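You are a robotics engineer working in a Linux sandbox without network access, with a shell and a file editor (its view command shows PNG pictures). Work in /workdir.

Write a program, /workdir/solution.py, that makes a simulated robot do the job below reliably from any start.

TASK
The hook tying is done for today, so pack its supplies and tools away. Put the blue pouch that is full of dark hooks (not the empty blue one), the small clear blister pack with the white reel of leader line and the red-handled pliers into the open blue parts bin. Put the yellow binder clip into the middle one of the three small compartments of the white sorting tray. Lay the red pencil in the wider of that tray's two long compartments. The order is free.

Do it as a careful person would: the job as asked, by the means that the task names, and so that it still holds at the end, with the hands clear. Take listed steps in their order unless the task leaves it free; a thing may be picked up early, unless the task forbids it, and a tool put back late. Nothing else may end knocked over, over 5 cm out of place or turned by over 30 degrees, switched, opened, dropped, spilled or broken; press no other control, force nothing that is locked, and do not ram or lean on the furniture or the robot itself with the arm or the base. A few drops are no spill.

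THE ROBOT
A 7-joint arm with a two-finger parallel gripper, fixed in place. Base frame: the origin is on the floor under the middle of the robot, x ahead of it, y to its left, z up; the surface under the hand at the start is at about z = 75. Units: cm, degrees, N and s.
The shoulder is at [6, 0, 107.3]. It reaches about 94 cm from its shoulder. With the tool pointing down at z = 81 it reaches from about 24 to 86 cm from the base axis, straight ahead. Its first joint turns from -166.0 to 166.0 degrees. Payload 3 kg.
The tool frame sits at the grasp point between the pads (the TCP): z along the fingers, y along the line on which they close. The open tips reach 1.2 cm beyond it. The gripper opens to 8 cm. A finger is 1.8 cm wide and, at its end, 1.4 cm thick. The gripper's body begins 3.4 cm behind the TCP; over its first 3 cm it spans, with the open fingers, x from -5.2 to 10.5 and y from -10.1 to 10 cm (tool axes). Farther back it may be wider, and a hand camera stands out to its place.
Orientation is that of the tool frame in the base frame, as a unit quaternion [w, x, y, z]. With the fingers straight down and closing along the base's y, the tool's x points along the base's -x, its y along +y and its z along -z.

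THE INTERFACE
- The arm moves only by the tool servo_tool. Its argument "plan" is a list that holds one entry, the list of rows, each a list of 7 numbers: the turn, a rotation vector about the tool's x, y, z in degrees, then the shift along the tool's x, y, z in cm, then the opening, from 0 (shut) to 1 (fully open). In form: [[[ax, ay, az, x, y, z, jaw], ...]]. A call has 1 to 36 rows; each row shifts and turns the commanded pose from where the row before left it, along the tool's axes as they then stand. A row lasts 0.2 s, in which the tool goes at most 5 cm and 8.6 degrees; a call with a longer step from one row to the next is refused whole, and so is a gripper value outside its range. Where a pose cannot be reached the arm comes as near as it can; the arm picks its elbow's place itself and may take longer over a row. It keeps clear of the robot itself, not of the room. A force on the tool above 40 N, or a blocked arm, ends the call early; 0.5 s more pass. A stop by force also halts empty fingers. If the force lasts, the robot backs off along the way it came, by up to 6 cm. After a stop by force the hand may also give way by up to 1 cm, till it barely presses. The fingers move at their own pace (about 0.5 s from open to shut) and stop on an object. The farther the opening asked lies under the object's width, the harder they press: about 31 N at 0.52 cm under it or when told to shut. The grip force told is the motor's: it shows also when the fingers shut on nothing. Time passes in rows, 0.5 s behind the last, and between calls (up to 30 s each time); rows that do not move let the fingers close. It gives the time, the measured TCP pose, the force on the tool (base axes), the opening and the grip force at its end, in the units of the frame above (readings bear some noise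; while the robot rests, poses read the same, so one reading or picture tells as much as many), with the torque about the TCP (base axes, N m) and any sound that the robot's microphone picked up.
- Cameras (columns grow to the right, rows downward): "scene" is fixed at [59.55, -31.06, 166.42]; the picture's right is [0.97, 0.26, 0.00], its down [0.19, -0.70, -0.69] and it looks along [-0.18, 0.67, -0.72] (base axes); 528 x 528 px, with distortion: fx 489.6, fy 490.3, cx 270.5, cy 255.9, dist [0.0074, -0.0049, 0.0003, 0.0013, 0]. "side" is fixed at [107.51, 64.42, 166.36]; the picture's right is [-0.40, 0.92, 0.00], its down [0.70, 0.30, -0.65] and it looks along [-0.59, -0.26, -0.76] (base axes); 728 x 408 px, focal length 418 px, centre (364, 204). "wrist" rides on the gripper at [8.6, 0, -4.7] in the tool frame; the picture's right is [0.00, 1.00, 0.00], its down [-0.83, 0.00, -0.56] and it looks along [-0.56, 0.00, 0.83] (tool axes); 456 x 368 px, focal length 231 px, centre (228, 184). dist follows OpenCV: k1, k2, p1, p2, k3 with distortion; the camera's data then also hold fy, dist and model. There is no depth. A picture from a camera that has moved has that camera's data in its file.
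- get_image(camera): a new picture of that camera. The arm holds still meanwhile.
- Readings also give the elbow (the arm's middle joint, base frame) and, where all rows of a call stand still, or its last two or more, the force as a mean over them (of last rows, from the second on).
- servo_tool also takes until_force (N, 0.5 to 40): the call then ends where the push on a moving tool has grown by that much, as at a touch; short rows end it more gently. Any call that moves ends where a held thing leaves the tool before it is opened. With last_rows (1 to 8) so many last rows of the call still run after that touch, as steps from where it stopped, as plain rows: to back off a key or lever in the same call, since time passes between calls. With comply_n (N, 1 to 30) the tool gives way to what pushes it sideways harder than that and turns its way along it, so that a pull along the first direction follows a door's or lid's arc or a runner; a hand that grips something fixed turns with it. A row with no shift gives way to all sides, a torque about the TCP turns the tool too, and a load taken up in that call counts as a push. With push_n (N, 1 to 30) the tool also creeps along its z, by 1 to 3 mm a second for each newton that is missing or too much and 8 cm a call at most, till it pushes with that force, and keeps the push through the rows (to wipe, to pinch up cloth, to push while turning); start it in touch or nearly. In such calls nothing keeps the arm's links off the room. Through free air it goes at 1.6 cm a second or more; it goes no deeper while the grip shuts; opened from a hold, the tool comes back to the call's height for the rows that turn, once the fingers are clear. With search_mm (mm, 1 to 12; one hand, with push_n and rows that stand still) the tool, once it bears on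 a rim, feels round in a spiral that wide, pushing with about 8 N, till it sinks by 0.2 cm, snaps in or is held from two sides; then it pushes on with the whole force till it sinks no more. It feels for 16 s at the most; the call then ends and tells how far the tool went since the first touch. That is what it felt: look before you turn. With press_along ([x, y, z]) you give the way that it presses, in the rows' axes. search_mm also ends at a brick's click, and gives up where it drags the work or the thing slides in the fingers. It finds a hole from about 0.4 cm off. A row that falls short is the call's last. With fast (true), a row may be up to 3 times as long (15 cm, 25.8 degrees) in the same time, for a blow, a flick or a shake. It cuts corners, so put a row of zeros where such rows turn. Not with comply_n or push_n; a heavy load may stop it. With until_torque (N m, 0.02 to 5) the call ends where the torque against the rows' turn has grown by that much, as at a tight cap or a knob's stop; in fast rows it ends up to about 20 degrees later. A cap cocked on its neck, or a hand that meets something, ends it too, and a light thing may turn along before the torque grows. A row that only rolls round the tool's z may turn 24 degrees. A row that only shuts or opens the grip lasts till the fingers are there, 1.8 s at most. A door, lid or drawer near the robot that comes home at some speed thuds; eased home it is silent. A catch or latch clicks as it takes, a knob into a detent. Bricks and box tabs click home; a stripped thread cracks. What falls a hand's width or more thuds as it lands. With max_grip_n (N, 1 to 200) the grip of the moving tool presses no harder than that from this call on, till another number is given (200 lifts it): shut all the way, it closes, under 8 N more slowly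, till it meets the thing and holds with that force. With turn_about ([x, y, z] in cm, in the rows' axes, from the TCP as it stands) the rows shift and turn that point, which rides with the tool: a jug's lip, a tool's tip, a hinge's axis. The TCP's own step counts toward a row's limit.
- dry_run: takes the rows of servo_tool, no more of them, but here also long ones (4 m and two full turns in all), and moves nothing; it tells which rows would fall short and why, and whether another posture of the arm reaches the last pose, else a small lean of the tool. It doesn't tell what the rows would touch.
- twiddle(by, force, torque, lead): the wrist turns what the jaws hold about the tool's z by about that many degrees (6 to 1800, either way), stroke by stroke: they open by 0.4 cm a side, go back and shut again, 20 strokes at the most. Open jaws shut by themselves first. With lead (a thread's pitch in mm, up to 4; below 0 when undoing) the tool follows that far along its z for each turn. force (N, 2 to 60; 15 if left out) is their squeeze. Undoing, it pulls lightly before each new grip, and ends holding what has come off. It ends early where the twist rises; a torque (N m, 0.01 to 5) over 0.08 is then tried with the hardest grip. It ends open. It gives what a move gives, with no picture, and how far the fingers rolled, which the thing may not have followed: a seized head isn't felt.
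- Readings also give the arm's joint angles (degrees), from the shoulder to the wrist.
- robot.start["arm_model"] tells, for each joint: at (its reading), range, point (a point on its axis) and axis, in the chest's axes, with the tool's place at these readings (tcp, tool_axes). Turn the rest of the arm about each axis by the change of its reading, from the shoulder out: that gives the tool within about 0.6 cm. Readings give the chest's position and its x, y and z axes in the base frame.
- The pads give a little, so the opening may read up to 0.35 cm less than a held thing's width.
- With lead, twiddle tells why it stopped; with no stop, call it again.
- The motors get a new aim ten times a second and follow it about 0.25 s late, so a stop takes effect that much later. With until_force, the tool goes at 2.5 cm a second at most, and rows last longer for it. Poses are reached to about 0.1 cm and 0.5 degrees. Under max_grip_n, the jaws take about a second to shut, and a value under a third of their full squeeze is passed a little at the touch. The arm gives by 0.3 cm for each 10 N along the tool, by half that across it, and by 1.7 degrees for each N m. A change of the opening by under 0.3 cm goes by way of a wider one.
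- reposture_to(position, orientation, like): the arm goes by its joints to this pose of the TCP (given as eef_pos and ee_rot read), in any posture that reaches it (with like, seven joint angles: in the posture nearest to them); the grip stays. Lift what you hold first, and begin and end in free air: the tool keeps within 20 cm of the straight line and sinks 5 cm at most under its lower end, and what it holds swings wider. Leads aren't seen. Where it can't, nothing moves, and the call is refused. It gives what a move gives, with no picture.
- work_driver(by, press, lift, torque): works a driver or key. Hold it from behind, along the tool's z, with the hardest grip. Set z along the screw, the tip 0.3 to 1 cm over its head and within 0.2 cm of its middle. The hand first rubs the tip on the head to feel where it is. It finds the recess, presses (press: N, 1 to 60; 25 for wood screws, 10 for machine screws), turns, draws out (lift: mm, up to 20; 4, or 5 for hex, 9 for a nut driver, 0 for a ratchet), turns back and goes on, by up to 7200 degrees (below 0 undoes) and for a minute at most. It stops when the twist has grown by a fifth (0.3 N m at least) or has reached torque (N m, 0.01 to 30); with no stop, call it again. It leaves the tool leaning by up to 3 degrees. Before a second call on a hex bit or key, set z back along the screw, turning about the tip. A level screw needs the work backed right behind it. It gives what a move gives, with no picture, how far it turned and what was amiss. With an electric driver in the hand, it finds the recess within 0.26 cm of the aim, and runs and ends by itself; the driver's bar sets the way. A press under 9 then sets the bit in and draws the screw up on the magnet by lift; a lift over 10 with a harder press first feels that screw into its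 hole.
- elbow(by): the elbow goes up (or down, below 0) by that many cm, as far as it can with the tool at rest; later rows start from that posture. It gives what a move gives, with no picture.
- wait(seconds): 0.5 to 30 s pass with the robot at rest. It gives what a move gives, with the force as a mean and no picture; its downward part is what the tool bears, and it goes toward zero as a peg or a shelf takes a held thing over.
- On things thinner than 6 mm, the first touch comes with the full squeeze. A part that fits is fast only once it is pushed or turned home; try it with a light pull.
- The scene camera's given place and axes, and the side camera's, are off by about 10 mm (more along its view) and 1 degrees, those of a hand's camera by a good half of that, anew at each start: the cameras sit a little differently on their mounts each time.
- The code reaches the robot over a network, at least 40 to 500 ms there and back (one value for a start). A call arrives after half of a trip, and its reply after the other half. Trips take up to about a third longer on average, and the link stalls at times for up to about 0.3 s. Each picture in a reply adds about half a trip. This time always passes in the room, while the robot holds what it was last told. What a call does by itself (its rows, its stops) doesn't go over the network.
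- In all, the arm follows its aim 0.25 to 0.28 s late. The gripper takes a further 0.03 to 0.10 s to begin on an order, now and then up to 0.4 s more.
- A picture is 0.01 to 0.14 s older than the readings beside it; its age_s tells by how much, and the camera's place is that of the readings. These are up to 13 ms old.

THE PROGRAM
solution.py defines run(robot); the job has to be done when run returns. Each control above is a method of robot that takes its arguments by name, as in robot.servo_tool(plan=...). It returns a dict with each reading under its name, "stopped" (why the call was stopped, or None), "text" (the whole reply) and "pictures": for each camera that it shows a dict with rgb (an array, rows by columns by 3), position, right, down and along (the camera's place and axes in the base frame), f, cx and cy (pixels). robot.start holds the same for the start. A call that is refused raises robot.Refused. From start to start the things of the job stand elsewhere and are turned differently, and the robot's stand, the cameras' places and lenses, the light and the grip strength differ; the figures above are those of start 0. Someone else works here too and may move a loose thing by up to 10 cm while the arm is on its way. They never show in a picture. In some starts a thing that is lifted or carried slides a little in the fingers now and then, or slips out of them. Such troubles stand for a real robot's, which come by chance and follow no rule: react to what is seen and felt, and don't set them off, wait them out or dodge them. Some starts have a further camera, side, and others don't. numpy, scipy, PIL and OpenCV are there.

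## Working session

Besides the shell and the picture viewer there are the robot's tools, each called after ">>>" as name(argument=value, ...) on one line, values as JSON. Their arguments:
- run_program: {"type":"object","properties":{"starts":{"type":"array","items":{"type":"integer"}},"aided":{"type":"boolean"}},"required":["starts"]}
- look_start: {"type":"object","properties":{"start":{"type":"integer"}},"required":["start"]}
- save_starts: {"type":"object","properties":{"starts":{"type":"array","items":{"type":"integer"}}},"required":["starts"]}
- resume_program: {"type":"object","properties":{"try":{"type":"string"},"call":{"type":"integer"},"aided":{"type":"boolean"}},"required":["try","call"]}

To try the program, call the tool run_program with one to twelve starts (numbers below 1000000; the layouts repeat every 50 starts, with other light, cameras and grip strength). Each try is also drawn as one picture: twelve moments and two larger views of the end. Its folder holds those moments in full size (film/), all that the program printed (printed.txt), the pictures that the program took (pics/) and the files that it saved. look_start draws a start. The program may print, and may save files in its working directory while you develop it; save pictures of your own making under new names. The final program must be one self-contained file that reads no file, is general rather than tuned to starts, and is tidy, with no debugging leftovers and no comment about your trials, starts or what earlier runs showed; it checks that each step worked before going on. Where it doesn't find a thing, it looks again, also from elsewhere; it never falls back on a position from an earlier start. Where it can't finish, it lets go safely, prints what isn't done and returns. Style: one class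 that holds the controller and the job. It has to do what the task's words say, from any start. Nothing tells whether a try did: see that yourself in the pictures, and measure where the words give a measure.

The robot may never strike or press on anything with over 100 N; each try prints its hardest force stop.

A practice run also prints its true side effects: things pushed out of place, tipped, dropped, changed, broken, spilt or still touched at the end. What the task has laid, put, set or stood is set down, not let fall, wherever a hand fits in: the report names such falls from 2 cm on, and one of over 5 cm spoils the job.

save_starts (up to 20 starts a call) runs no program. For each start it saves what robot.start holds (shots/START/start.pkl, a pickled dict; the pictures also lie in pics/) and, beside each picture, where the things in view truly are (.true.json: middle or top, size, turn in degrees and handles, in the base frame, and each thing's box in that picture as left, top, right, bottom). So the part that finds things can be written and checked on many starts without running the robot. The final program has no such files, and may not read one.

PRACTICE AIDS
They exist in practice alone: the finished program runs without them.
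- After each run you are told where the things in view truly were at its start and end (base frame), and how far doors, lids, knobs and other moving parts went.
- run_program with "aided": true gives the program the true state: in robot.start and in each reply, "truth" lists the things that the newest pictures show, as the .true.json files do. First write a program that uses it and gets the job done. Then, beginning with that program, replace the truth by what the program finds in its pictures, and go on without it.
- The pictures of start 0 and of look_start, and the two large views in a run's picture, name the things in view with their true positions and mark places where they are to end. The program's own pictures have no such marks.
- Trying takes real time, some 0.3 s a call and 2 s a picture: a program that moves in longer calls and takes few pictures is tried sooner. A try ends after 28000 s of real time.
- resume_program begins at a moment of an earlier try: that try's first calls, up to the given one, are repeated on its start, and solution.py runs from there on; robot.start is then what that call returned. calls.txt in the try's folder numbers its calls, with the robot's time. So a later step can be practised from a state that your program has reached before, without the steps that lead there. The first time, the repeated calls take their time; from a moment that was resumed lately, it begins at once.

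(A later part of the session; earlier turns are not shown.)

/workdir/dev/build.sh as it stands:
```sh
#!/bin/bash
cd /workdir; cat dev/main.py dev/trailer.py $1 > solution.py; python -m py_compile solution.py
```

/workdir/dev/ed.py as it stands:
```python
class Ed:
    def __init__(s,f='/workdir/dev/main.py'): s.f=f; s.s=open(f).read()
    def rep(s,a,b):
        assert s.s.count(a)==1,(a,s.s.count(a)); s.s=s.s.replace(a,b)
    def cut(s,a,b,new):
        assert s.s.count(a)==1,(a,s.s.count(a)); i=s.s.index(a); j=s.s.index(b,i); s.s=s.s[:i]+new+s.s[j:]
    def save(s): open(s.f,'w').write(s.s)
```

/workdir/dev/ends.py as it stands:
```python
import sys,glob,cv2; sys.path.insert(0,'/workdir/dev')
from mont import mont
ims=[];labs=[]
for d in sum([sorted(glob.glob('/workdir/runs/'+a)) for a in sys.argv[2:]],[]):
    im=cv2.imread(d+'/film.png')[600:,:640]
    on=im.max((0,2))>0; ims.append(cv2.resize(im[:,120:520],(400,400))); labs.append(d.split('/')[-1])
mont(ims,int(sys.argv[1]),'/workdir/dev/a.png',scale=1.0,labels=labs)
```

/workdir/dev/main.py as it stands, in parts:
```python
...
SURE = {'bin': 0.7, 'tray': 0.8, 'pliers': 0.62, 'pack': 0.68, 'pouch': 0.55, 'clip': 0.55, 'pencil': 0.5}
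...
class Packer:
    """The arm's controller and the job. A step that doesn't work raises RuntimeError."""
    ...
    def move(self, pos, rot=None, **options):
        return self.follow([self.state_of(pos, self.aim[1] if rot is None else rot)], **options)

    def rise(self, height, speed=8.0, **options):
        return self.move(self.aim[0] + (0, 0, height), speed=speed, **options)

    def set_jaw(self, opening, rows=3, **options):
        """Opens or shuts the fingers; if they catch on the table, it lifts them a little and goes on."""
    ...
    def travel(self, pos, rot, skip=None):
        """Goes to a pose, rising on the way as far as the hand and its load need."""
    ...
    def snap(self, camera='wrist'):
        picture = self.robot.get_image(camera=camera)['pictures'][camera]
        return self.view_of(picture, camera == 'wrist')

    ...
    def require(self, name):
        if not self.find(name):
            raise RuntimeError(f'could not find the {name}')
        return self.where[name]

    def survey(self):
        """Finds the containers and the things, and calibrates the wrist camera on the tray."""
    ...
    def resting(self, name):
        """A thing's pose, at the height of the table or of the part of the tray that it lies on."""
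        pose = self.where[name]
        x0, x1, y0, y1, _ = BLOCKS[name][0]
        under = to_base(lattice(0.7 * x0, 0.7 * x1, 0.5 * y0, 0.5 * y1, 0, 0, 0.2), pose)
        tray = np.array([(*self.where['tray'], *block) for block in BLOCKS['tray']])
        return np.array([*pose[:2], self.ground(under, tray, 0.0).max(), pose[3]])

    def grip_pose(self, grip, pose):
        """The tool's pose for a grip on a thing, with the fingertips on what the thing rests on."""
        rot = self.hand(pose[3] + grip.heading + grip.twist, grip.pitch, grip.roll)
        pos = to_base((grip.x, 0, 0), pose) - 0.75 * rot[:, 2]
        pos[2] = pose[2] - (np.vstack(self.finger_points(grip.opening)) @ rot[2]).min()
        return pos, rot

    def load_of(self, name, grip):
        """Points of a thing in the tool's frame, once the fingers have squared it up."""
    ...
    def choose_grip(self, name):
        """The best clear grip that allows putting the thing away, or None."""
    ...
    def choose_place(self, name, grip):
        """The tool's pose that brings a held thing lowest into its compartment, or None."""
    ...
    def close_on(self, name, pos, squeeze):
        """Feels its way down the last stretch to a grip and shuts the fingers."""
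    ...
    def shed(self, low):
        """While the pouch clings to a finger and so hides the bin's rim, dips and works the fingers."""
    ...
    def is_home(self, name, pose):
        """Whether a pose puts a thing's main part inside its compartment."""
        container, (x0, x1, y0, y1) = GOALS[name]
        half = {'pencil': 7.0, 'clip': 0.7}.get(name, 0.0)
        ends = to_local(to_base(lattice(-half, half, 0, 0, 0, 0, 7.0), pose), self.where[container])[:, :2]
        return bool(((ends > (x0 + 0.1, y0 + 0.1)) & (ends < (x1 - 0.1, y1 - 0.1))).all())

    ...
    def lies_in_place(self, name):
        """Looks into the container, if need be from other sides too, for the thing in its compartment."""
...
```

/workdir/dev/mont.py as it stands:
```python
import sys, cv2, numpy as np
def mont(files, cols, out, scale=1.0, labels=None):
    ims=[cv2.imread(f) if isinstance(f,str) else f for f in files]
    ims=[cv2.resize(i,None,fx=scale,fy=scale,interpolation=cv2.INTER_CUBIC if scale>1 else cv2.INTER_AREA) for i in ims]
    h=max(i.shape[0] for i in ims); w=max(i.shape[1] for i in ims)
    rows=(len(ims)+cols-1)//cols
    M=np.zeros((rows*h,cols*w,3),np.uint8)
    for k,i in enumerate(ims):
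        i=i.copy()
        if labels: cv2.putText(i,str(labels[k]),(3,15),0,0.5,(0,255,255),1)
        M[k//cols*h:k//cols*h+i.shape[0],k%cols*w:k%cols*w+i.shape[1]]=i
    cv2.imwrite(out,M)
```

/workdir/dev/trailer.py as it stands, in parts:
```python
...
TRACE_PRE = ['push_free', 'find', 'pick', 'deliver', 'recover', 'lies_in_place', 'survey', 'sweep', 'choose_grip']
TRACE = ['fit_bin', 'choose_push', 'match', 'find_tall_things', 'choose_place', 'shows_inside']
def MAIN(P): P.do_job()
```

```bash
cd /workdir; cat > dev/e35.py <<'EOF'
from ed import Ed
e=Ed()
e.rep("""        if score < 0.6 * SURE[name] or np.hypot(*(now - pose)[:2]) > 2.5 or abs(now[3] - pose[3]) > 15:
""","""        turned = name != 'pouch' and abs(now[3] - pose[3]) > 15
        if score < 0.6 * SURE[name] or np.hypot(*(now - pose)[:2]) > 2.5 or turned:
""")
e.save()
EOF
cd dev; python e35.py; cd ..; cat > dev/x18.py <<'EOF'

# ---- experiment: provoke the snag, then shed over the bin
def _pz(P):
    P.snap()
    t = {t['name']: t for t in P.robot.last['truth']}.get('hook pouch')
    return None if t is None else np.array(t['centre'])
_rim = Packer.rim_in_view
def rim(self, c):
    r = _rim(self, c)
    t = {t['name']: t for t in self.robot.last['truth']}.get('hook pouch')
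    print('   rim %.2f' % r, t and t['centre']); return r
Packer.rim_in_view = rim
Packer.confirm = lambda self, name: self.close_view
def MAIN(P):
    global PRESS, GENTLE
    P.survey()
    P.require('pouch')
    home = P.where['pouch'][:2].copy()
    for k in range(13):
        PRESS, GENTLE = ((10.0, 5.0), (10.0, 200.0))[k % 2]
        try:
            grip = P.choose_grip('pouch')
            P.tried['pouch'] = [SimpleNamespace(x=0, heading=-1, twist=0, blocked=False)]
            pos, rot = P.grip_pose(grip, P.resting('pouch'))
            P.jaw = 8.0; P.travel(pos + (0, 0, 6), rot); P.tried['pouch'].append(grip)
            P.close_on('pouch', pos, GENTLE)
            P.move(np.array([*home, 82.0]), speed=5.0)
            P.set_jaw(P.gap + 4)
            P.move(np.array([*home, 93.0]), speed=10.0)
            z = _pz(P)
            if z is not None and z[2] > 82:
                print(k, 'snagged', z)
                pos, rot = P.choose_place('pouch', grip)
                P.load = P.load_of('pouch', grip)
                P.travel(np.array([*pos[:2], 95.3]), rot, skip='pouch'); P.load = np.empty((0, 3))
                z = _pz(P)
                if z is not None and z[2] > 82:
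                    P.move(pos, speed=4.0); P.set_jaw(8.0); P.move(np.array([*pos[:2], 95.3]), speed=10.0)
                    P.shed(pos)
                    print(k, 'in place', P.lies_in_place('pouch')); return
                print('   fell on the way', z)
                if z is None or P.is_home('pouch', np.r_[z, 0]): return
            if z is not None: P.where['pouch'] = np.array([*z[:2], 75.0, 37.0 * k])
        except P.troubles as e:
            print(k, 'trouble', e); P.set_jaw(8.0); P.rise(12.0); z = _pz(P)
            if z is not None: P.where['pouch'] = np.array([*z[:2], 75.0, 37.0 * k])
EOF
dev/build.sh dev/x18.py
```

```text
(no output)
```

>>> run_program(starts=[54,83,63,71,76], aided=true)

```text
start 54: the program ran to its end; ended at 295 s after 126 calls; force stops 5, the hardest at 40 N; side effects: none; picture: runs/039_start54/film.png
truly, at the start (base frame, cm): hook pouch middle [57.5, 53.2, 76.0]; blue bin top [84.1, 9.0, 75.4], turned 9.0 degrees; leader line pack middle [42.4, 42.7, 76.0], turned -82.0 degrees; binder clip middle [34.0, 26.1, 75.4], turned 135.0 degrees; rig tray top [17.6, 60.5, 75.4], turned 127.0 degrees; pliers middle [54.1, 15.9, 75.8], turned -19.0 degrees; pencil middle [62.4, 37.4, 75.5], turned 57.0 degrees; rig tray top [12.9, 56.9, 75.4], turned 127.0 degrees; clip jaw middle [34.7, 25.4, 75.9], turned to -0.0 degrees (shut 0.0, open 24.0)
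truly, at the end (base frame, cm): hook pouch middle [85.9, 9.1, 77.3]; blue bin top [84.1, 9.0, 75.4], turned 9.0 degrees; leader line pack middle [42.4, 42.7, 76.0], turned -82.0 degrees; binder clip middle [34.0, 26.1, 75.4], turned 135.0 degrees; rig tray top [17.6, 60.5, 75.4], turned 127.0 degrees; pliers middle [54.1, 15.9, 75.8], turned -19.0 degrees; pencil middle [62.4, 37.4, 75.5], turned 57.0 degrees; rig tray top [12.9, 56.9, 75.4], turned 127.0 degrees; parts bin middle [84.1, 9.0, 81.2], turned 9.0 degrees; single fishing line middle [97.4, 30.5, 75.0]; buried line of the bundle middle [110.4, 26.0, 75.0]; buried line of the bundle middle [110.3, 26.4, 75.0]; buried line of the bundle middle [110.9, 26.2, 75.0]; buried line of the bundle middle [111.0, 26.2, 75.0]; buried line of the bundle middle [111.4, 26.4, 75.0]; buried line of the bundle middle [111.5, 26.6, 75.0]
truly, parts that move: clip jaw turns from 0 (shut) to 24 (open) degrees: -0 at the start, -0 to -0 on the way, -0 at the end
7 snagged [57.9 53.4 92. ]
   rim 0.98 [85.9, 9.1, 77.3]
7 in place True

start 83: the program ran to its end; ended at 209 s after 87 calls; force stops 0; side effects: none; picture: runs/039_start83/film.png
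truly, at the start (base frame, cm): hook pouch middle [54.0, 56.8, 76.0]; blue bin top [79.8, 14.0, 75.4], turned -152.0 degrees; leader line pack middle [42.8, 43.9, 76.0], turned 20.0 degrees; binder clip middle [23.9, 42.9, 75.4], turned -109.0 degrees; rig tray top [16.3, 54.6, 75.4], turned 48.0 degrees; pliers middle [34.8, 30.0, 75.8], turned -19.0 degrees; pencil middle [74.7, 41.6, 75.4], turned 176.0 degrees; rig tray top [11.8, 58.6, 75.4], turned 48.0 degrees
truly, at the end (base frame, cm): hook pouch middle [77.3, 17.2, 77.0]; blue bin top [79.8, 14.0, 75.4], turned -152.0 degrees; leader line pack middle [42.8, 43.9, 76.0], turned 20.0 degrees; rig tray top [16.3, 54.6, 75.4], turned 48.0 degrees; pliers middle [34.8, 30.0, 75.8], turned -19.0 degrees; pencil middle [74.7, 41.6, 75.4], turned 176.0 degrees; rig tray top [11.8, 58.6, 75.4], turned 48.0 degrees; parts bin middle [79.8, 14.0, 81.2], turned -152.0 degrees; single fishing line middle [93.9, 34.0, 75.0]; buried line of the bundle middle [106.9, 29.6, 75.0]; buried line of the bundle middle [106.8, 30.0, 75.0]; buried line of the bundle middle [107.3, 29.7, 75.0]; buried line of the bundle middle [107.5, 29.8, 75.0]; buried line of the bundle middle [107.9, 30.0, 75.0]; buried line of the bundle middle [107.9, 30.1, 75.0]; buried line of the bundle middle [108.5, 29.7, 75.0]
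truly, parts that move: clip jaw turns from 0 (shut) to 24 (open) degrees: -0 at the start, -0 to -0 on the way, -0 at the end
3 snagged [53.4 56.7 91.3]
   rim 0.59 [76.6, 18.4, 94.1]
   rim 1.00 [77.3, 17.2, 77.0]
3 in place True

start 63: the program ran to its end; ended at 442 s after 175 calls; force stops 6, the hardest at 40 N; side effects: none; picture: runs/039_start63/film.png
truly, at the start (base frame, cm): hook pouch middle [57.5, 53.2, 76.0]; blue bin top [75.9, 9.6, 75.4], turned -68.0 degrees; leader line pack middle [29.6, 44.7, 76.0], turned -147.0 degrees; binder clip middle [44.8, 46.1, 75.4], turned 159.0 degrees; rig tray top [11.1, 61.3, 75.4], turned -147.0 degrees; pliers middle [33.0, 27.4, 75.8], turned -30.0 degrees; pencil middle [77.4, 46.4, 75.4], turned 79.0 degrees; rig tray top [14.3, 56.3, 75.4], turned -147.0 degrees; sorting tray middle [13.2, 58.1, 76.7], turned -147.0 degrees; clip jaw middle [45.7, 45.7, 75.9], turned to -0.0 degrees (shut 0.0, open 24.0)
truly, at the end (base frame, cm): hook pouch middle [58.3, 42.1, 76.9]; blue bin top [75.9, 9.6, 75.4], turned -68.0 degrees; leader line pack middle [29.6, 44.7, 76.0], turned -147.0 degrees; binder clip middle [44.8, 46.1, 75.4], turned 159.0 degrees; rig tray top [11.1, 61.3, 75.4], turned -147.0 degrees; pliers middle [33.0, 27.4, 75.8], turned -30.0 degrees; pencil middle [77.4, 46.4, 75.4], turned 79.0 degrees; rig tray top [14.3, 56.3, 75.4], turned -147.0 degrees; parts bin middle [75.9, 9.6, 81.2], turned -68.0 degrees; single fishing line middle [97.5, 30.4, 75.0]
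truly, parts that move: clip jaw turns from 0 (shut) to 24 (open) degrees: -0 at the start, -0 to -0 on the way, -0 at the end
3 snagged [57.6 52.9 92.4]
   fell on the way [65.6 32.  77.2]
8 snagged [57.9 54.3 93.8]
   fell on the way [65.5 32.8 76.8]
9 snagged [58.3 51.7 94.2]
   fell on the way [75.3 29.  76.8]
11 snagged [57.5 54.  93.4]
   fell on the way [73.7 26.4 76.9]
12 snagged [58.6 52.8 91.4]
   fell on the way [58.3 42.1 76.9]

start 71: the program ran to its end; ended at 306 s after 141 calls; force stops 4, the hardest at 40 N; side effects: none; picture: runs/039_start71/film.png
truly, at the start (base frame, cm): hook pouch middle [54.0, 56.8, 76.0]; blue bin top [75.7, 25.6, 75.4], turned -134.0 degrees; leader line pack middle [28.4, 55.7, 76.0], turned 110.0 degrees; binder clip middle [22.5, 67.0, 75.4], turned 101.0 degrees; rig tray top [-0.2, 61.3, 75.4], turned -61.0 degrees; pliers middle [40.8, 34.3, 75.8], turned 175.0 degrees; pencil middle [67.2, 45.4, 75.4], turned 73.0 degrees; rig tray top [5.0, 64.2, 75.4], turned -61.0 degrees; sorting tray middle [3.2, 63.1, 76.7], turned -61.0 degrees
truly, at the end (base frame, cm): hook pouch middle [74.0, 28.5, 76.8]; blue bin top [75.7, 25.6, 75.4], turned -134.0 degrees; leader line pack middle [28.4, 55.7, 76.0], turned 110.0 degrees; binder clip middle [22.5, 67.0, 75.4], turned 101.0 degrees; rig tray top [-0.2, 61.3, 75.4], turned -61.0 degrees; pliers middle [40.8, 34.3, 75.8], turned 175.0 degrees; pencil middle [67.2, 45.4, 75.4], turned 73.0 degrees; rig tray top [5.0, 64.2, 75.4], turned -61.0 degrees; parts bin middle [75.7, 25.6, 81.2], turned -134.0 degrees; single fishing line middle [93.9, 34.0, 75.0]; hook rig middle [86.2, 56.0, 75.0]; hook rig middle [86.8, 58.1, 75.0];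 buried line of the bundle middle [106.8, 30.0, 75.0]; buried line of the bundle middle [106.9, 29.6, 75.0]; buried line of the bundle middle [107.3, 29.7, 75.0]; buried line of the bundle middle [107.5, 29.8, 75.0]
truly, parts that move: clip jaw turns from 0 (shut) to 24 (open) degrees: -0 at the start, -0 to -0 on the way, -0 at the end
8 snagged [53.9 57.6 92.7]
   rim 0.83 [71.9, 29.1, 94.1]
   rim 0.98 [74.0, 28.5, 76.8]
8 in place False

start 76: the program ran to its end; ended at 274 s after 119 calls; force stops 2, the hardest at 40 N; side effects: none; picture: runs/039_start76/film.png
truly, at the start (base frame, cm): hook pouch middle [57.5, 53.2, 76.0]; blue bin top [69.1, 25.1, 75.4], turned -44.0 degrees; leader line pack middle [43.1, 36.1, 76.0], turned 45.0 degrees; binder clip middle [33.3, 35.1, 75.4], turned 125.0 degrees; rig tray top [12.1, 64.7, 75.4], turned 113.0 degrees; pliers middle [34.6, 23.3, 75.8], turned -62.0 degrees; pencil middle [60.9, 39.0, 75.5], turned -151.0 degrees; rig tray top [6.6, 62.4, 75.4], turned 113.0 degrees; clip jaw middle [33.9, 34.3, 75.9], turned to -0.0 degrees (shut 0.0, open 24.0); parts bin middle [69.1, 25.1, 81.2], turned -44.0 degrees
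truly, at the end (base frame, cm): hook pouch middle [67.5, 25.8, 77.6]; blue bin top [69.1, 25.1, 75.4], turned -44.0 degrees; leader line pack middle [43.1, 36.1, 76.0], turned 45.0 degrees; binder clip middle [33.3, 35.1, 75.4], turned 125.0 degrees; rig tray top [12.1, 64.7, 75.4], turned 113.0 degrees; pliers middle [34.6, 23.3, 75.8], turned -62.0 degrees; pencil middle [60.9, 39.0, 75.5], turned -151.0 degrees; rig tray top [6.6, 62.4, 75.4], turned 113.0 degrees; parts bin middle [69.1, 25.1, 81.2], turned -44.0 degrees; foam board middle [53.3, 55.7, 75.3], turned -55.0 degrees; single fishing line middle [97.4, 30.5, 75.0]; clip jaw middle [33.9, 34.3, 75.9], turned to -0.0 degrees (shut 0.0, open 24.0); milk carton middle [62.4, 64.0, 81.2], turned 40.0 degrees; hook rig middle [89.7, 52.4, 75.0]; empty pouch middle [72.3, 62.7, 75.2]
truly, parts that move: clip jaw turns from 0 (shut) to 24 (open) degrees: -0 at the start, -0 to -0 on the way, -0 at the end
7 snagged [58.6 51.8 92.7]
   rim 1.00 [67.5, 25.8, 77.6]
7 in place True
```

```bash
cd /workdir; cp dev/main.py dev/main_v9.py; sed -i "s/^TRACE = \[/TRACE = ['rim_in_view', /" dev/trailer.py; dev/build.sh; awk 'length>112' dev/main.py | wc -l
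```

```text
0
```

>>> run_program(starts=[100,101,102,104,105,107,108,110,112,115,118,120], aided=true)

```text
start 100: the program ran to its end; ended at 360 s after 167 calls; force stops 0; side effects: none; picture: runs/040_start100/film.png
truly, at the start (base frame, cm): hook pouch middle [57.5, 60.3, 76.0]; blue bin top [63.8, 23.5, 75.4], turned -102.0 degrees; leader line pack middle [33.5, 56.1, 76.0], turned 123.0 degrees; binder clip middle [49.0, 44.8, 75.4], turned -18.0 degrees; rig tray top [13.8, 64.0, 75.4], turned 119.0 degrees; pliers middle [41.5, 37.7, 75.8], turned -79.0 degrees; pencil middle [81.4, 34.4, 75.4], turned 126.0 degrees; rig tray top [8.6, 61.2, 75.4], turned 119.0 degrees; sorting tray middle [10.5, 62.2, 76.7], turned 119.0 degrees
truly, at the end (base frame, cm): hook pouch middle [62.3, 24.1, 79.9]; blue bin top [63.8, 23.5, 75.4], turned -102.0 degrees; leader line pack middle [61.0, 22.7, 77.9], turned -11.0 degrees; binder clip middle [13.8, 64.6, 75.8], turned 119.0 degrees; rig tray top [13.9, 64.1, 75.4], turned 119.0 degrees; pliers middle [63.4, 24.5, 76.2], turned 169.0 degrees; pencil middle [8.9, 61.5, 75.8], turned 119.0 degrees; rig tray top [8.7, 61.2, 75.4], turned 119.0 degrees; sorting tray middle [10.5, 62.3, 76.7], turned 119.0 degrees; clip jaw middle [14.3, 63.7, 76.3], turned to -0.0 degrees (shut 0.0, open 24.0)
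truly, parts that move: clip jaw turns from 0 (shut) to 24 (open) degrees: -0 at the start, -0 to -0 on the way, -0 at the end
Trouble: stopped in row 8: the held thing left the tool; the commanded pose is now the measured one
Trouble: stopped in row 8: the held thing left the tool; the commanded pose is now the measured one
Everything is put away.

start 101: the program ran to its end; ended at 381 s after 181 calls; force stops 0; side effects: none; picture: runs/040_start101/film.png
truly, at the start (base frame, cm): hook pouch middle [61.1, 56.8, 76.0]; blue bin top [80.1, 11.7, 75.4], turned 2.0 degrees; leader line pack middle [40.2, 29.1, 76.0], turned -142.0 degrees; binder clip middle [15.9, 49.8, 75.4], turned -85.0 degrees; rig tray top [21.8, 57.7, 75.4], turned -40.0 degrees; pliers middle [56.9, 20.0, 75.8], turned -102.0 degrees; pencil middle [66.5, 32.8, 75.4], turned 135.0 degrees; rig tray top [25.6, 62.2, 75.4], turned -40.0 degrees; clip jaw middle [15.8, 50.8, 75.9], turned to -0.0 degrees (shut 0.0, open 24.0)
truly, at the end (base frame, cm): hook pouch middle [83.4, 7.2, 78.5]; blue bin top [80.1, 11.7, 75.4], turned 2.0 degrees; leader line pack middle [77.9, 9.1, 77.6], turned 97.0 degrees; binder clip middle [21.7, 57.7, 76.5], turned 50.0 degrees; rig tray top [21.8, 57.7, 75.4], turned -40.0 degrees; pliers middle [79.5, 11.4, 76.2], turned -88.0 degrees; pencil middle [25.8, 62.2, 75.8], turned 140.0 degrees; rig tray top [25.6, 62.2, 75.4], turned -40.0 degrees; clip jaw middle [21.3, 57.3, 75.5], turned to -0.0 degrees (shut 0.0, open 24.0); sorting tray middle [24.2, 60.6, 76.7], turned -40.0 degrees
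truly, parts that move: clip jaw turns from 0 (shut) to 24 (open) degrees: -0 at the start, -0 to -0 on the way, -0 at the end
Trouble: the pliers did not stay in place
Trouble: stopped in row 12: the held thing left the tool; the commanded pose is now the measured one
Trouble: stopped in row 6: the held thing left the tool; the commanded pose is now the measured one
Everything is put away.

start 102: the program ran to its end; ended at 305 s after 148 calls; force stops 1, the hardest at 40 N; side effects: none; picture: runs/040_start102/film.png
truly, at the start (base frame, cm): hook pouch middle [54.0, 56.7, 76.0]; blue bin top [59.0, 5.4, 75.4], turned 40.0 degrees; leader line pack middle [19.5, 39.0, 76.0], turned 7.0 degrees; binder clip middle [34.8, 29.7, 75.4], turned 23.0 degrees; rig tray top [9.9, 56.4, 75.4], turned 7.0 degrees; pliers middle [47.4, 36.2, 75.8], turned 173.0 degrees; pencil middle [73.2, 20.0, 75.4], turned -110.0 degrees; rig tray top [9.1, 62.3, 75.4], turned 7.0 degrees; sorting tray middle [9.4, 60.2, 76.7], turned 7.0 degrees; clip jaw middle [33.9, 29.3, 75.9], turned to -0.0 degrees (shut 0.0, open 24.0)
truly, at the end (base frame, cm): hook pouch middle [61.1, 3.5, 79.8]; blue bin top [59.0, 5.4, 75.4], turned 40.0 degrees; leader line pack middle [60.9, 3.7, 77.8], turned -50.0 degrees; binder clip middle [10.0, 56.5, 75.8], turned 98.0 degrees; rig tray top [9.9, 56.6, 75.4], turned 8.0 degrees; pliers middle [60.0, 5.5, 76.2], turned 130.0 degrees; pencil middle [8.6, 62.2, 75.8], turned 7.0 degrees; rig tray top [9.1, 62.4, 75.4], turned 8.0 degrees; clip jaw middle [10.2, 55.5, 76.3], turned to -0.0 degrees (shut 0.0, open 24.0); sorting tray middle [9.4, 60.3, 76.7], turned 8.0 degrees
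truly, parts that move: clip jaw turns from 0 (shut) to 24 (open) degrees: -0 at the start, -0 to -0 on the way, -0 at the end
Trouble: the pliers did not stay in place
Everything is put away.

start 104: the program ran to its end; ended at 350 s after 165 calls; force stops 0; side effects: none; picture: runs/040_start104/film.png
truly, at the start (base frame, cm): hook pouch middle [57.5, 53.2, 76.0]; blue bin top [84.1, 9.0, 75.4], turned 9.0 degrees; leader line pack middle [42.4, 42.7, 76.0], turned -82.0 degrees; binder clip middle [34.0, 26.1, 75.4], turned 135.0 degrees; rig tray top [17.6, 60.5, 75.4], turned 127.0 degrees; pliers middle [54.1, 15.9, 75.8], turned -19.0 degrees; pencil middle [62.4, 37.4, 75.5], turned 57.0 degrees; rig tray top [12.9, 56.9, 75.4], turned 127.0 degrees; clip jaw middle [34.7, 25.4, 75.9], turned to -0.0 degrees (shut 0.0, open 24.0)
truly, at the end (base frame, cm): hook pouch middle [84.1, 7.4, 80.4]; blue bin top [84.1, 9.0, 75.4], turned 9.0 degrees; leader line pack middle [83.2, 6.4, 77.8], turned 98.0 degrees; binder clip middle [18.2, 59.8, 76.5], turned -68.0 degrees; rig tray top [17.6, 60.5, 75.4], turned 127.0 degrees; pliers middle [84.8, 9.1, 76.2], turned 99.0 degrees; pencil middle [13.0, 56.9, 75.8], turned 127.0 degrees; rig tray top [12.9, 56.9, 75.4], turned 127.0 degrees; sorting tray middle [14.6, 58.2, 76.7], turned 127.0 degrees; clip jaw middle [18.0, 60.3, 75.5], turned to -0.0 degrees (shut 0.0, open 24.0)
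truly, parts that move: clip jaw turns from 0 (shut) to 24 (open) degrees: -0 at the start, -0 to -0 on the way, -0 at the end
Trouble: the pliers did not stay in place
Trouble: a finger landed on something beside the pliers
Trouble: stopped in row 2: the held thing left the tool; the commanded pose is now the measured one
Everything is put away.

start 105: the program ran to its end; ended at 337 s after 144 calls; force stops 0; side effects: none; picture: runs/040_start105/film.png
truly, at the start (base frame, cm): hook pouch middle [54.0, 56.8, 76.0]; blue bin top [77.5, 11.2, 75.4], turned 97.0 degrees; leader line pack middle [31.5, 52.6, 76.0], turned -120.0 degrees; binder clip middle [24.3, 47.0, 75.4], turned 4.0 degrees; rig tray top [2.3, 55.9, 75.4], turned -51.0 degrees; pliers middle [35.0, 32.8, 75.8], turned -164.0 degrees; pencil middle [69.7, 49.9, 75.4], turned -146.0 degrees; rig tray top [6.9, 59.7, 75.4], turned -51.0 degrees
truly, at the end (base frame, cm): hook pouch middle [79.7, 11.6, 80.5]; blue bin top [77.5, 11.2, 75.4], turned 97.0 degrees; leader line pack middle [80.3, 10.5, 77.8], turned -173.0 degrees; binder clip middle [1.9, 56.2, 75.8], turned 135.0 degrees; rig tray top [2.3, 55.9, 75.4], turned -51.0 degrees; pliers middle [78.2, 10.6, 76.2], turned 7.0 degrees; pencil middle [7.2, 59.0, 75.8], turned 131.0 degrees; rig tray top [6.9, 59.7, 75.4], turned -51.0 degrees; clip jaw middle [2.6, 55.5, 76.3], turned to -0.0 degrees (shut 0.0, open 24.0); sorting tray middle [5.3, 58.3, 76.7], turned -51.0 degrees
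truly, parts that move: clip jaw turns from 0 (shut) to 24 (open) degrees: -0 at the start, -0 to -0 on the way, -0 at the end
Trouble: no proper hold on the pencil
Everything is put away.

start 107: the program ran to its end; ended at 302 s after 135 calls; force stops 0; side effects: none; picture: runs/040_start107/film.png
truly, at the start (base frame, cm): hook pouch middle [54.0, 56.7, 76.0]; blue bin top [57.6, 9.8, 75.4], turned -80.0 degrees; leader line pack middle [33.7, 52.0, 76.0], turned -129.0 degrees; binder clip middle [23.4, 34.2, 75.4], turned 71.0 degrees; rig tray top [12.9, 62.9, 75.4], turned 95.0 degrees; pliers middle [33.4, 32.5, 75.8], turned -115.0 degrees; pencil middle [77.4, 33.2, 75.4], turned -47.0 degrees; rig tray top [7.0, 62.4, 75.4], turned 95.0 degrees; parts bin middle [57.6, 9.8, 81.2], turned -80.0 degrees
truly, at the end (base frame, cm): hook pouch middle [54.3, 12.1, 78.4]; blue bin top [57.6, 9.8, 75.4], turned -80.0 degrees; leader line pack middle [55.0, 7.7, 77.8], turned -171.0 degrees; binder clip middle [12.1, 63.0, 75.8], turned -173.0 degrees; rig tray top [12.4, 63.2, 75.4], turned 97.0 degrees; pliers middle [56.9, 10.6, 76.2], turned -170.0 degrees; pencil middle [6.4, 62.8, 75.8], turned -83.0 degrees; rig tray top [6.5, 62.5, 75.4], turned 97.0 degrees; sorting tray middle [8.6, 62.7, 76.7], turned 97.0 degrees; clip jaw middle [13.1, 63.1, 76.3], turned to -0.0 degrees (shut 0.0, open 24.0)
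truly, parts that move: clip jaw turns from 0 (shut) to 24 (open) degrees: -0 at the start, -0 to -0 on the way, -0 at the end
Everything is put away.

start 108: the program ran to its end; ended at 373 s after 151 calls; force stops 0; side effects: none; picture: runs/040_start108/film.png
truly, at the start (base frame, cm): hook pouch middle [50.5, 53.2, 76.0]; blue bin top [56.6, 4.6, 75.4], turned -74.0 degrees; leader line pack middle [42.5, 37.8, 76.0], turned 134.0 degrees; binder clip middle [25.5, 54.6, 75.4], turned -83.0 degrees; rig tray top [2.3, 61.7, 75.4], turned -139.0 degrees; pliers middle [25.7, 32.3, 75.8], turned -135.0 degrees; pencil middle [68.9, 41.8, 75.4], turned -53.0 degrees; rig tray top [6.2, 57.2, 75.4], turned -139.0 degrees
truly, at the end (base frame, cm): hook pouch middle [52.8, 6.4, 78.4]; blue bin top [56.6, 4.6, 75.4], turned -74.0 degrees; leader line pack middle [54.8, 1.8, 77.6], turned 19.0 degrees; binder clip middle [2.1, 61.9, 75.8], turned -49.0 degrees; rig tray top [2.3, 61.7, 75.4], turned -139.0 degrees; pliers middle [56.6, 6.1, 76.2], turned -165.0 degrees; pencil middle [6.3, 57.4, 75.8], turned -139.0 degrees; rig tray top [6.2, 57.2, 75.4], turned -139.0 degrees; sorting tray middle [4.8, 58.8, 76.7], turned -139.0 degrees; clip jaw middle [1.5, 62.7, 76.3], turned to -0.0 degrees (shut 0.0, open 24.0)
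truly, parts that move: clip jaw turns from 0 (shut) to 24 (open) degrees: -0 at the start, -0 to -0 on the way, -0 at the end
Trouble: the pencil did not stay in place
Everything is put away.

start 110: the program ran to its end; ended at 305 s after 135 calls; force stops 0; side effects: none; picture: runs/040_start110/film.png
truly, at the start (base frame, cm): hook pouch middle [50.5, 60.3, 76.0]; leader line pack middle [23.9, 52.7, 76.0], turned -90.0 degrees; binder clip middle [10.9, 49.7, 75.4], turned 120.0 degrees; rig tray top [7.1, 74.3, 75.4], turned 141.0 degrees; pliers middle [30.6, 42.1, 75.8], turned 46.0 degrees; pencil middle [67.4, 52.6, 75.4], turned -146.0 degrees; rig tray top [3.4, 69.7, 75.4], turned 141.0 degrees
truly, at the end (base frame, cm): hook pouch middle [65.3, 14.6, 78.6]; leader line pack middle [67.0, 11.0, 77.8], turned -152.0 degrees; binder clip middle [6.9, 74.0, 75.8], turned 144.0 degrees; rig tray top [7.0, 74.2, 75.4], turned 141.0 degrees; pliers middle [68.4, 12.5, 76.2], turned 28.0 degrees; pencil middle [3.4, 69.4, 75.8], turned 141.0 degrees; rig tray top [3.3, 69.6, 75.4], turned 141.0 degrees; sorting tray middle [4.6, 71.2, 76.7], turned 141.0 degrees; clip jaw middle [7.7, 73.4, 76.3], turned to -0.0 degrees (shut 0.0, open 24.0)
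truly, parts that move: clip jaw turns from 0 (shut) to 24 (open) degrees: -0 at the start, -0 to -0 on the way, -0 at the end
Everything is put away.

start 112: the program ran to its end; ended at 329 s after 145 calls; force stops 0; side effects: none; picture: runs/040_start112/film.png
truly, at the start (base frame, cm): hook pouch middle [56.7, -54.0, 76.0]; blue bin top [13.0, -71.3, 75.4], turned 38.0 degrees; leader line pack middle [47.5, -34.6, 76.0], turned -42.0 degrees; binder clip middle [43.4, -26.1, 75.4], turned -11.0 degrees; rig tray top [64.5, -10.0, 75.4], turned 51.0 degrees; pliers middle [28.5, -45.3, 75.8], turned -50.0 degrees; pencil middle [54.8, -70.6, 75.4], turned 131.0 degrees; rig tray top [59.9, -6.3, 75.4], turned 51.0 degrees; clip jaw middle [42.4, -25.9, 75.9], turned to -0.0 degrees (shut 0.0, open 24.0); sorting tray middle [61.5, -7.6, 76.7], turned 51.0 degrees
truly, at the end (base frame, cm): hook pouch middle [16.9, -70.2, 78.2]; blue bin top [13.0, -71.3, 75.4], turned 38.0 degrees; leader line pack middle [13.5, -74.3, 77.8], turned 127.0 degrees; binder clip middle [64.5, -10.0, 75.8], turned 50.0 degrees; rig tray top [64.4, -10.0, 75.4], turned 51.0 degrees; pliers middle [12.4, -71.4, 76.2], turned -52.0 degrees; pencil middle [59.8, -6.6, 75.8], turned 50.0 degrees; rig tray top [59.8, -6.3, 75.4], turned 51.0 degrees; sorting tray middle [61.5, -7.6, 76.7], turned 51.0 degrees; clip jaw middle [63.9, -10.7, 76.3], turned to -0.0 degrees (shut 0.0, open 24.0)
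truly, parts that move: clip jaw turns from 0 (shut) to 24 (open) degrees: -0 at the start, -0 to -0 on the way, -0 at the end
Trouble: no proper hold on the pencil
Everything is put away.

start 115: the program ran to its end; ended at 352 s after 135 calls; force stops 0; side effects: none; picture: runs/040_start115/film.png
truly, at the start (base frame, cm): hook pouch middle [57.5, 53.2, 76.0]; blue bin top [61.3, 10.5, 75.4], turned -109.0 degrees; leader line pack middle [27.1, 39.8, 76.0], turned 49.0 degrees; binder clip middle [36.9, 23.5, 75.4], turned -157.0 degrees; rig tray top [16.0, 57.5, 75.4], turned 140.0 degrees; pliers middle [43.0, 30.3, 75.8], turned 147.0 degrees; pencil middle [83.2, 25.8, 75.4], turned -12.0 degrees; rig tray top [12.2, 52.9, 75.4], turned 140.0 degrees; sorting tray middle [13.6, 54.6, 76.7], turned 140.0 degrees; clip jaw middle [37.8, 23.9, 75.9], turned to -0.0 degrees (shut 0.0, open 24.0)
truly, at the end (base frame, cm): hook pouch middle [59.0, 11.6, 79.8]; blue bin top [61.3, 10.5, 75.4], turned -109.0 degrees; leader line pack middle [58.8, 11.8, 77.8], turned -20.0 degrees; binder clip middle [15.6, 57.4, 75.8], turned 145.0 degrees; rig tray top [16.0, 57.5, 75.4], turned 140.0 degrees; pliers middle [60.0, 9.8, 76.2], turned -30.0 degrees; pencil middle [11.2, 53.7, 75.8], turned -39.0 degrees; rig tray top [12.2, 52.9, 75.4], turned 140.0 degrees; sorting tray middle [13.6, 54.6, 76.7], turned 140.0 degrees; clip jaw middle [16.4, 56.8, 76.3], turned to -0.0 degrees (shut 0.0, open 24.0)
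truly, parts that move: clip jaw turns from 0 (shut) to 24 (open) degrees: -0 at the start, -0 to -0 on the way, -0 at the end
Everything is put away.

start 118: the program ran to its end; ended at 354 s after 162 calls; force stops 0; side effects: none; picture: runs/040_start118/film.png
truly, at the start (base frame, cm): hook pouch middle [57.5, 60.3, 76.0]; blue bin top [67.0, 3.7, 75.4], turned 55.0 degrees; leader line pack middle [34.5, 32.7, 76.0], turned 155.0 degrees; binder clip middle [36.9, 64.1, 75.4], turned -13.0 degrees; rig tray top [13.5, 64.1, 75.4], turned 29.0 degrees; pliers middle [38.6, 43.9, 75.8], turned 143.0 degrees; pencil middle [64.3, 47.9, 75.6], turned -165.0 degrees; rig tray top [10.6, 69.2, 75.4], turned 29.0 degrees; sorting tray middle [11.7, 67.4, 76.7], turned 29.0 degrees
truly, at the end (base frame, cm): hook pouch middle [68.3, 2.9, 79.6]; leader line pack middle [69.1, 2.3, 77.8], turned 145.0 degrees; binder clip middle [13.1, 64.4, 75.8], turned 120.0 degrees; rig tray top [13.5, 64.1, 75.4], turned 29.0 degrees; pliers middle [66.0, 2.0, 76.2], turned -19.0 degrees; pencil middle [10.9, 69.4, 75.8], turned -151.0 degrees; rig tray top [10.6, 69.2, 75.4], turned 29.0 degrees; clip jaw middle [13.6, 63.5, 76.3], turned to -0.0 degrees (shut 0.0, open 24.0); sorting tray middle [11.7, 67.4, 76.7], turned 29.0 degrees
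truly, parts that move: clip jaw turns from 0 (shut) to 24 (open) degrees: -0 at the start, -0 to -0 on the way, -0 at the end
Trouble: stopped in row 30: the held thing left the tool; the commanded pose is now the measured one
Everything is put away.

start 120: the program ran to its end; ended at 372 s after 148 calls; force stops 0; side effects: none; picture: runs/040_start120/film.png
truly, at the start (base frame, cm): hook pouch middle [54.0, 63.8, 76.0]; blue bin top [73.7, 11.3, 75.4], turned -115.0 degrees; leader line pack middle [27.9, 57.9, 76.0], turned -46.0 degrees; binder clip middle [23.9, 40.6, 75.4], turned 0.0 degrees; rig tray top [3.8, 78.7, 75.4], turned 132.0 degrees; pliers middle [42.5, 37.8, 75.8], turned -127.0 degrees; pencil middle [82.7, 37.4, 75.4], turned 126.0 degrees; rig tray top [-0.6, 74.8, 75.4], turned 132.0 degrees
truly, at the end (base frame, cm): hook pouch middle [72.2, 12.5, 79.6]; blue bin top [73.7, 11.3, 75.4], turned -115.0 degrees; leader line pack middle [70.6, 11.2, 77.8], turned 155.0 degrees; binder clip middle [3.5, 78.6, 75.8], turned -139.0 degrees; rig tray top [3.8, 78.7, 75.4], turned 132.0 degrees; pliers middle [72.9, 10.8, 76.2], turned -25.0 degrees; pencil middle [-0.6, 74.3, 75.8], turned 132.0 degrees; rig tray top [-0.6, 74.8, 75.4], turned 132.0 degrees; sorting tray middle [1.0, 76.2, 76.7], turned 132.0 degrees
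truly, parts that move: clip jaw turns from 0 (shut) to 24 (open) degrees: -0 at the start, -0 to -0 on the way, -0 at the end
Everything is put away.
```

```bash
cd /workdir; for d in runs/040*; do echo -n "${d#runs/040_start}: "; awk '/> deliver\(pouch/{on=1} /> find/{on=0} on&&/rim_in_view|shows_inside/{printf "%s ", $NF}' $d/trace.txt; echo -n " | "; done; echo; grep -B3 -A3 -n 'a force\|force on the tool\|above 40' runs/040_start102/trace.txt | cut -c1-200 | head -20; python dev/ends.py 4 "040*"
```

```text
100: 1.00 1.00 True  | 101: 1.00 1.00 True  | 102: 1.00 1.00 True  | 104: 0.93 1.00 True  | 105: 1.00 1.00 True  | 107: 1.00 1.00 True  | 108: 1.00 1.00 True  | 110: 0.96 0.98 True  | 112: 1.00 1.00 True  | 115: 1.00 1.00 True  | 118: 1.00 1.00 True  | 120: 1.00 1.00 True  | 
122-  #88 t188 p[54.81, 55.84, 85.25] g7.97 F[-0.5, 0.2, -0.5] T[-0.01, 0.01, 0.01] q[45, 49, 5, 76, -5, 54, 0]  
123-  #90 t191 p[54.91, 55.8, 79.57] g7.97 F[0.2, 0.1, 0.4] T[-0.01, 0.02, 0.04] q[45, 55, 5, 74, -5, 50, 0]  
124-  #92 t192 p[54.88, 55.82, 77.21] g7.97 F[-0.2, -0.5, 0.7] T[-0.02, 0.01, 0.01] q[45, 58, 4, 73, -5, 48, 0]  
125:  #93 t194 p[54.89, 55.82, 77.16] g7.97 F[-0.3, -0.4, 1.2] T[0.0, 0.08, 0.02] q[45, 58, 4, 73, -5, 48, 0] stopped in row 4: the force on the tool changed by as much a 
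126-  #94 t196 p[54.94, 55.85, 77.12] g7.96 F[0.4, 0.0, 3.2] T[0.09, 0.11, -0.01] q[45, 58, 5, 73, -5, 48, 0]  
127-  #95 t200 p[54.89, 55.9, 77.13] g2.16 F[0.8, 1.1, 4.3] T[0.08, -0.01, -0.01] q[44, 58, 5, 73, -5, 48, 0]  
128-  #96 t203 p[54.84, 55.77, 78.86] g1.95 F[-0.2, 0.1, 0.2] T[0.02, -0.01, -0.03] q[44, 55, 5, 74, -5, 49, 0]  
--
181-  #128 t265 p[75.18, 25.21, 84.96] g2.56 F[0.2, 0.4, 0.5] T[0.04, -0.01, -0.04] q[14, 48, 7, 78, -7, 53, -47]  
182-  #130 t267 p[75.11, 25.22, 79.31] g2.56 F[0.3, 0.1, -0.1] T[0.0, -0.01, 0.03] q[14, 54, 7, 77, -8, 48, -46]  
183-  #132 t269 p[75.14, 25.24, 76.88] g2.56 F[0.6, -0.1, 0.5] T[-0.02, -0.01, 0.03] q[14, 57, 7, 75, -8, 47, -46]  
184:  #133 t271 p[75.15, 25.25, 76.23] g2.56 F[-1.2, 0.1, 0.8] T[0.01, 0.02, 0.01] q[14, 58, 7, 75, -8, 47, -46] stopped in row 7: the force on the tool changed by as much a 
185-  #134 t272 p[75.17, 25.25, 76.24] g2.56 F[-0.6, 0.1, 0.0] T[0.0, -0.01, 0.01] q[14, 58, 7, 75, -8, 47, -46]  
186-  #135 t274 p[75.17, 25.24, 76.32] g0.67 F[-0.8, -0.4, 0.0] T[0.03, 0.01, -0.04] q[14, 58, 7, 75, -8, 47, -46]  
187-  #136 t275 p[75.18, 25.23, 78.27] g0.67 F[0.4, 0.2, 0.7] T[0.01, 0.04, 0.04] q[14, 55, 7, 76, -8, 48, -46]  
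--
192-  elbow #139 t286 p[3.49, 61.37, 94.67] g0.67 F[0.7, -0.7, -0.1] T[-0.03, 0.0, 0.02] q[73, 21, 17, 110, 6, 51, -102]  ['out of reach, approached as far as the arm can: row 1']
193-  rim_in_view(tray) = 1.00
194-  #141 t294 p[3.42, 61.36, 79.46] g0.67 F[-0.3, 0.3, 0.0] T[0.0, 0.03, 0.01] q[75, 37, 15, 110, 3, 35, -103]  
195:  #142 t294 p[3.44, 61.4, 79.58] g1.34 F[-1.5, -1.1, 3.2] T[0.06, -0.04, -0.02] q[75, 37, 15, 110, 3, 35, -103] stopped in row 1: the force on the tool passed its limit at  
```

View /workdir/dev/a.png

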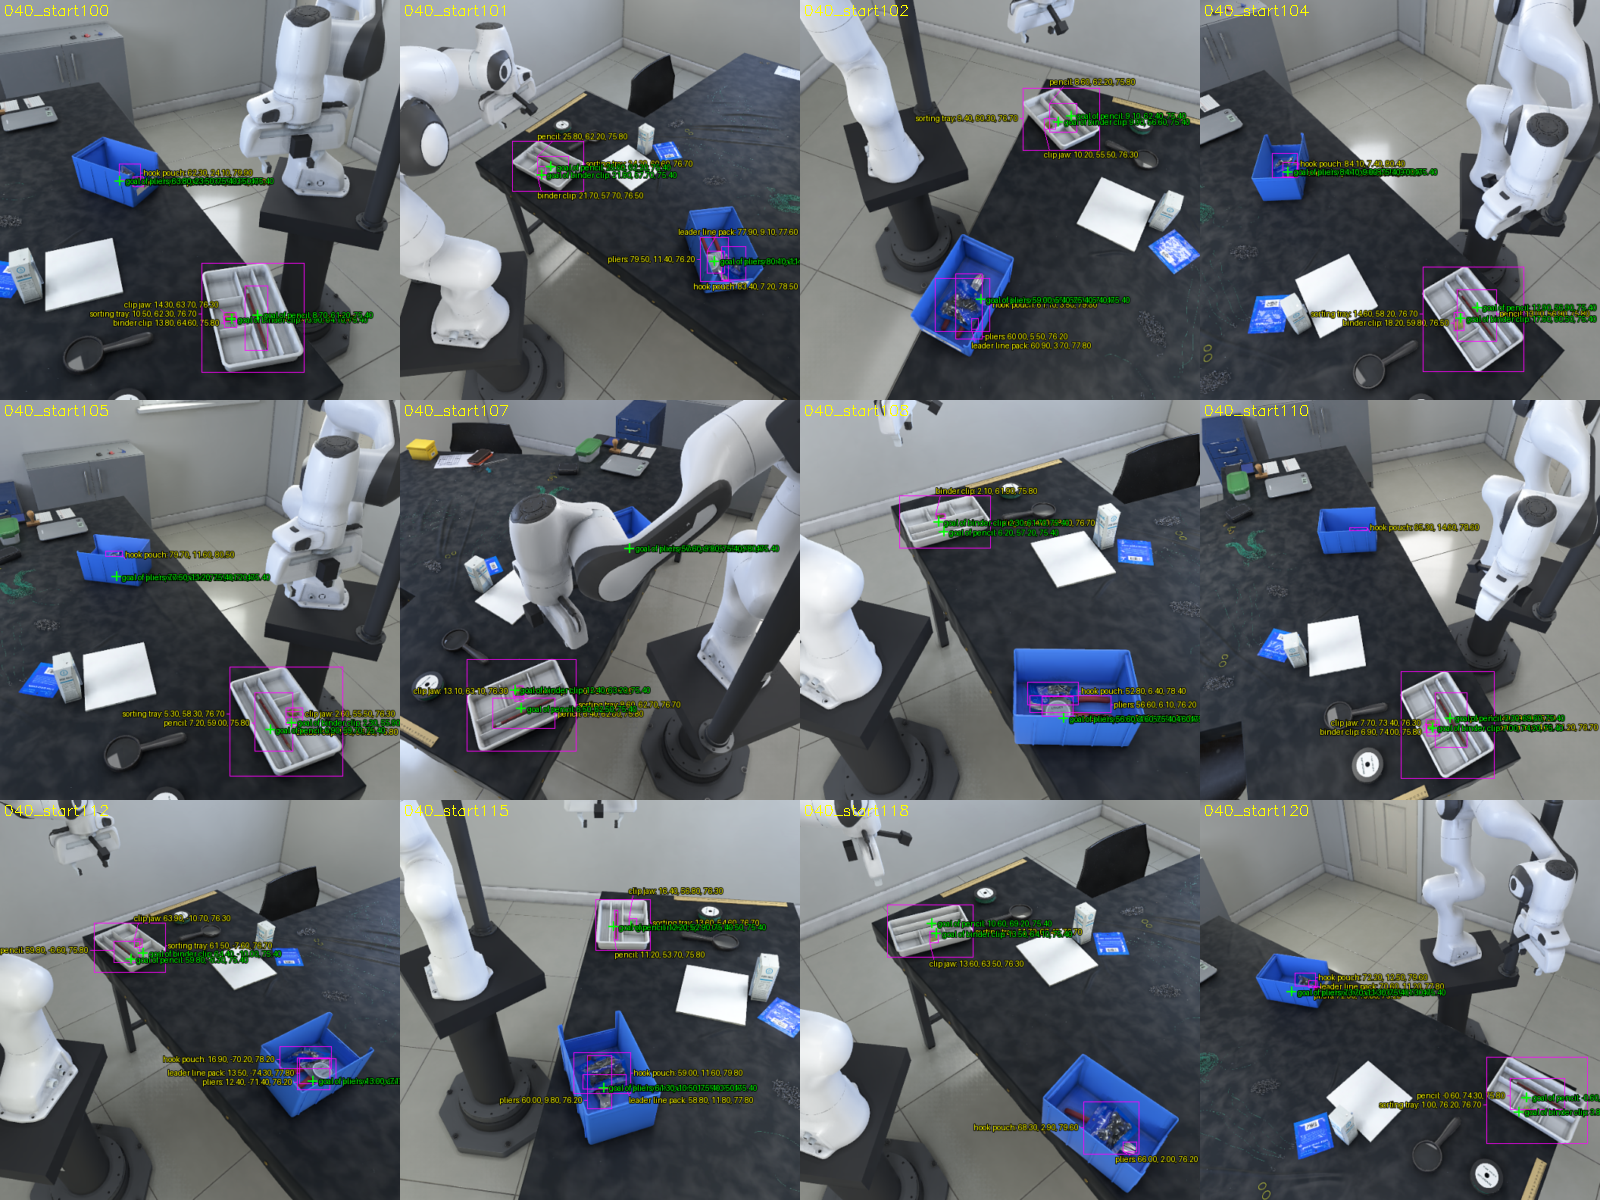

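```bash
cd /workdir; cp dev/main.py solution.py; python -m py_compile solution.py; grep -n "truth\|open(\|pickle\|TODO\|debug" solution.py; grep -n "print(" solution.py; md5sum solution.py
```

```text
1233:            print(f'Trouble: {trouble}')
1244:        print('Not put away: ' + ', '.join(missing) if missing else 'Everything is put away.')
0c9a4cc48911e69cfc4945d8d38ca5d1  solution.py
```

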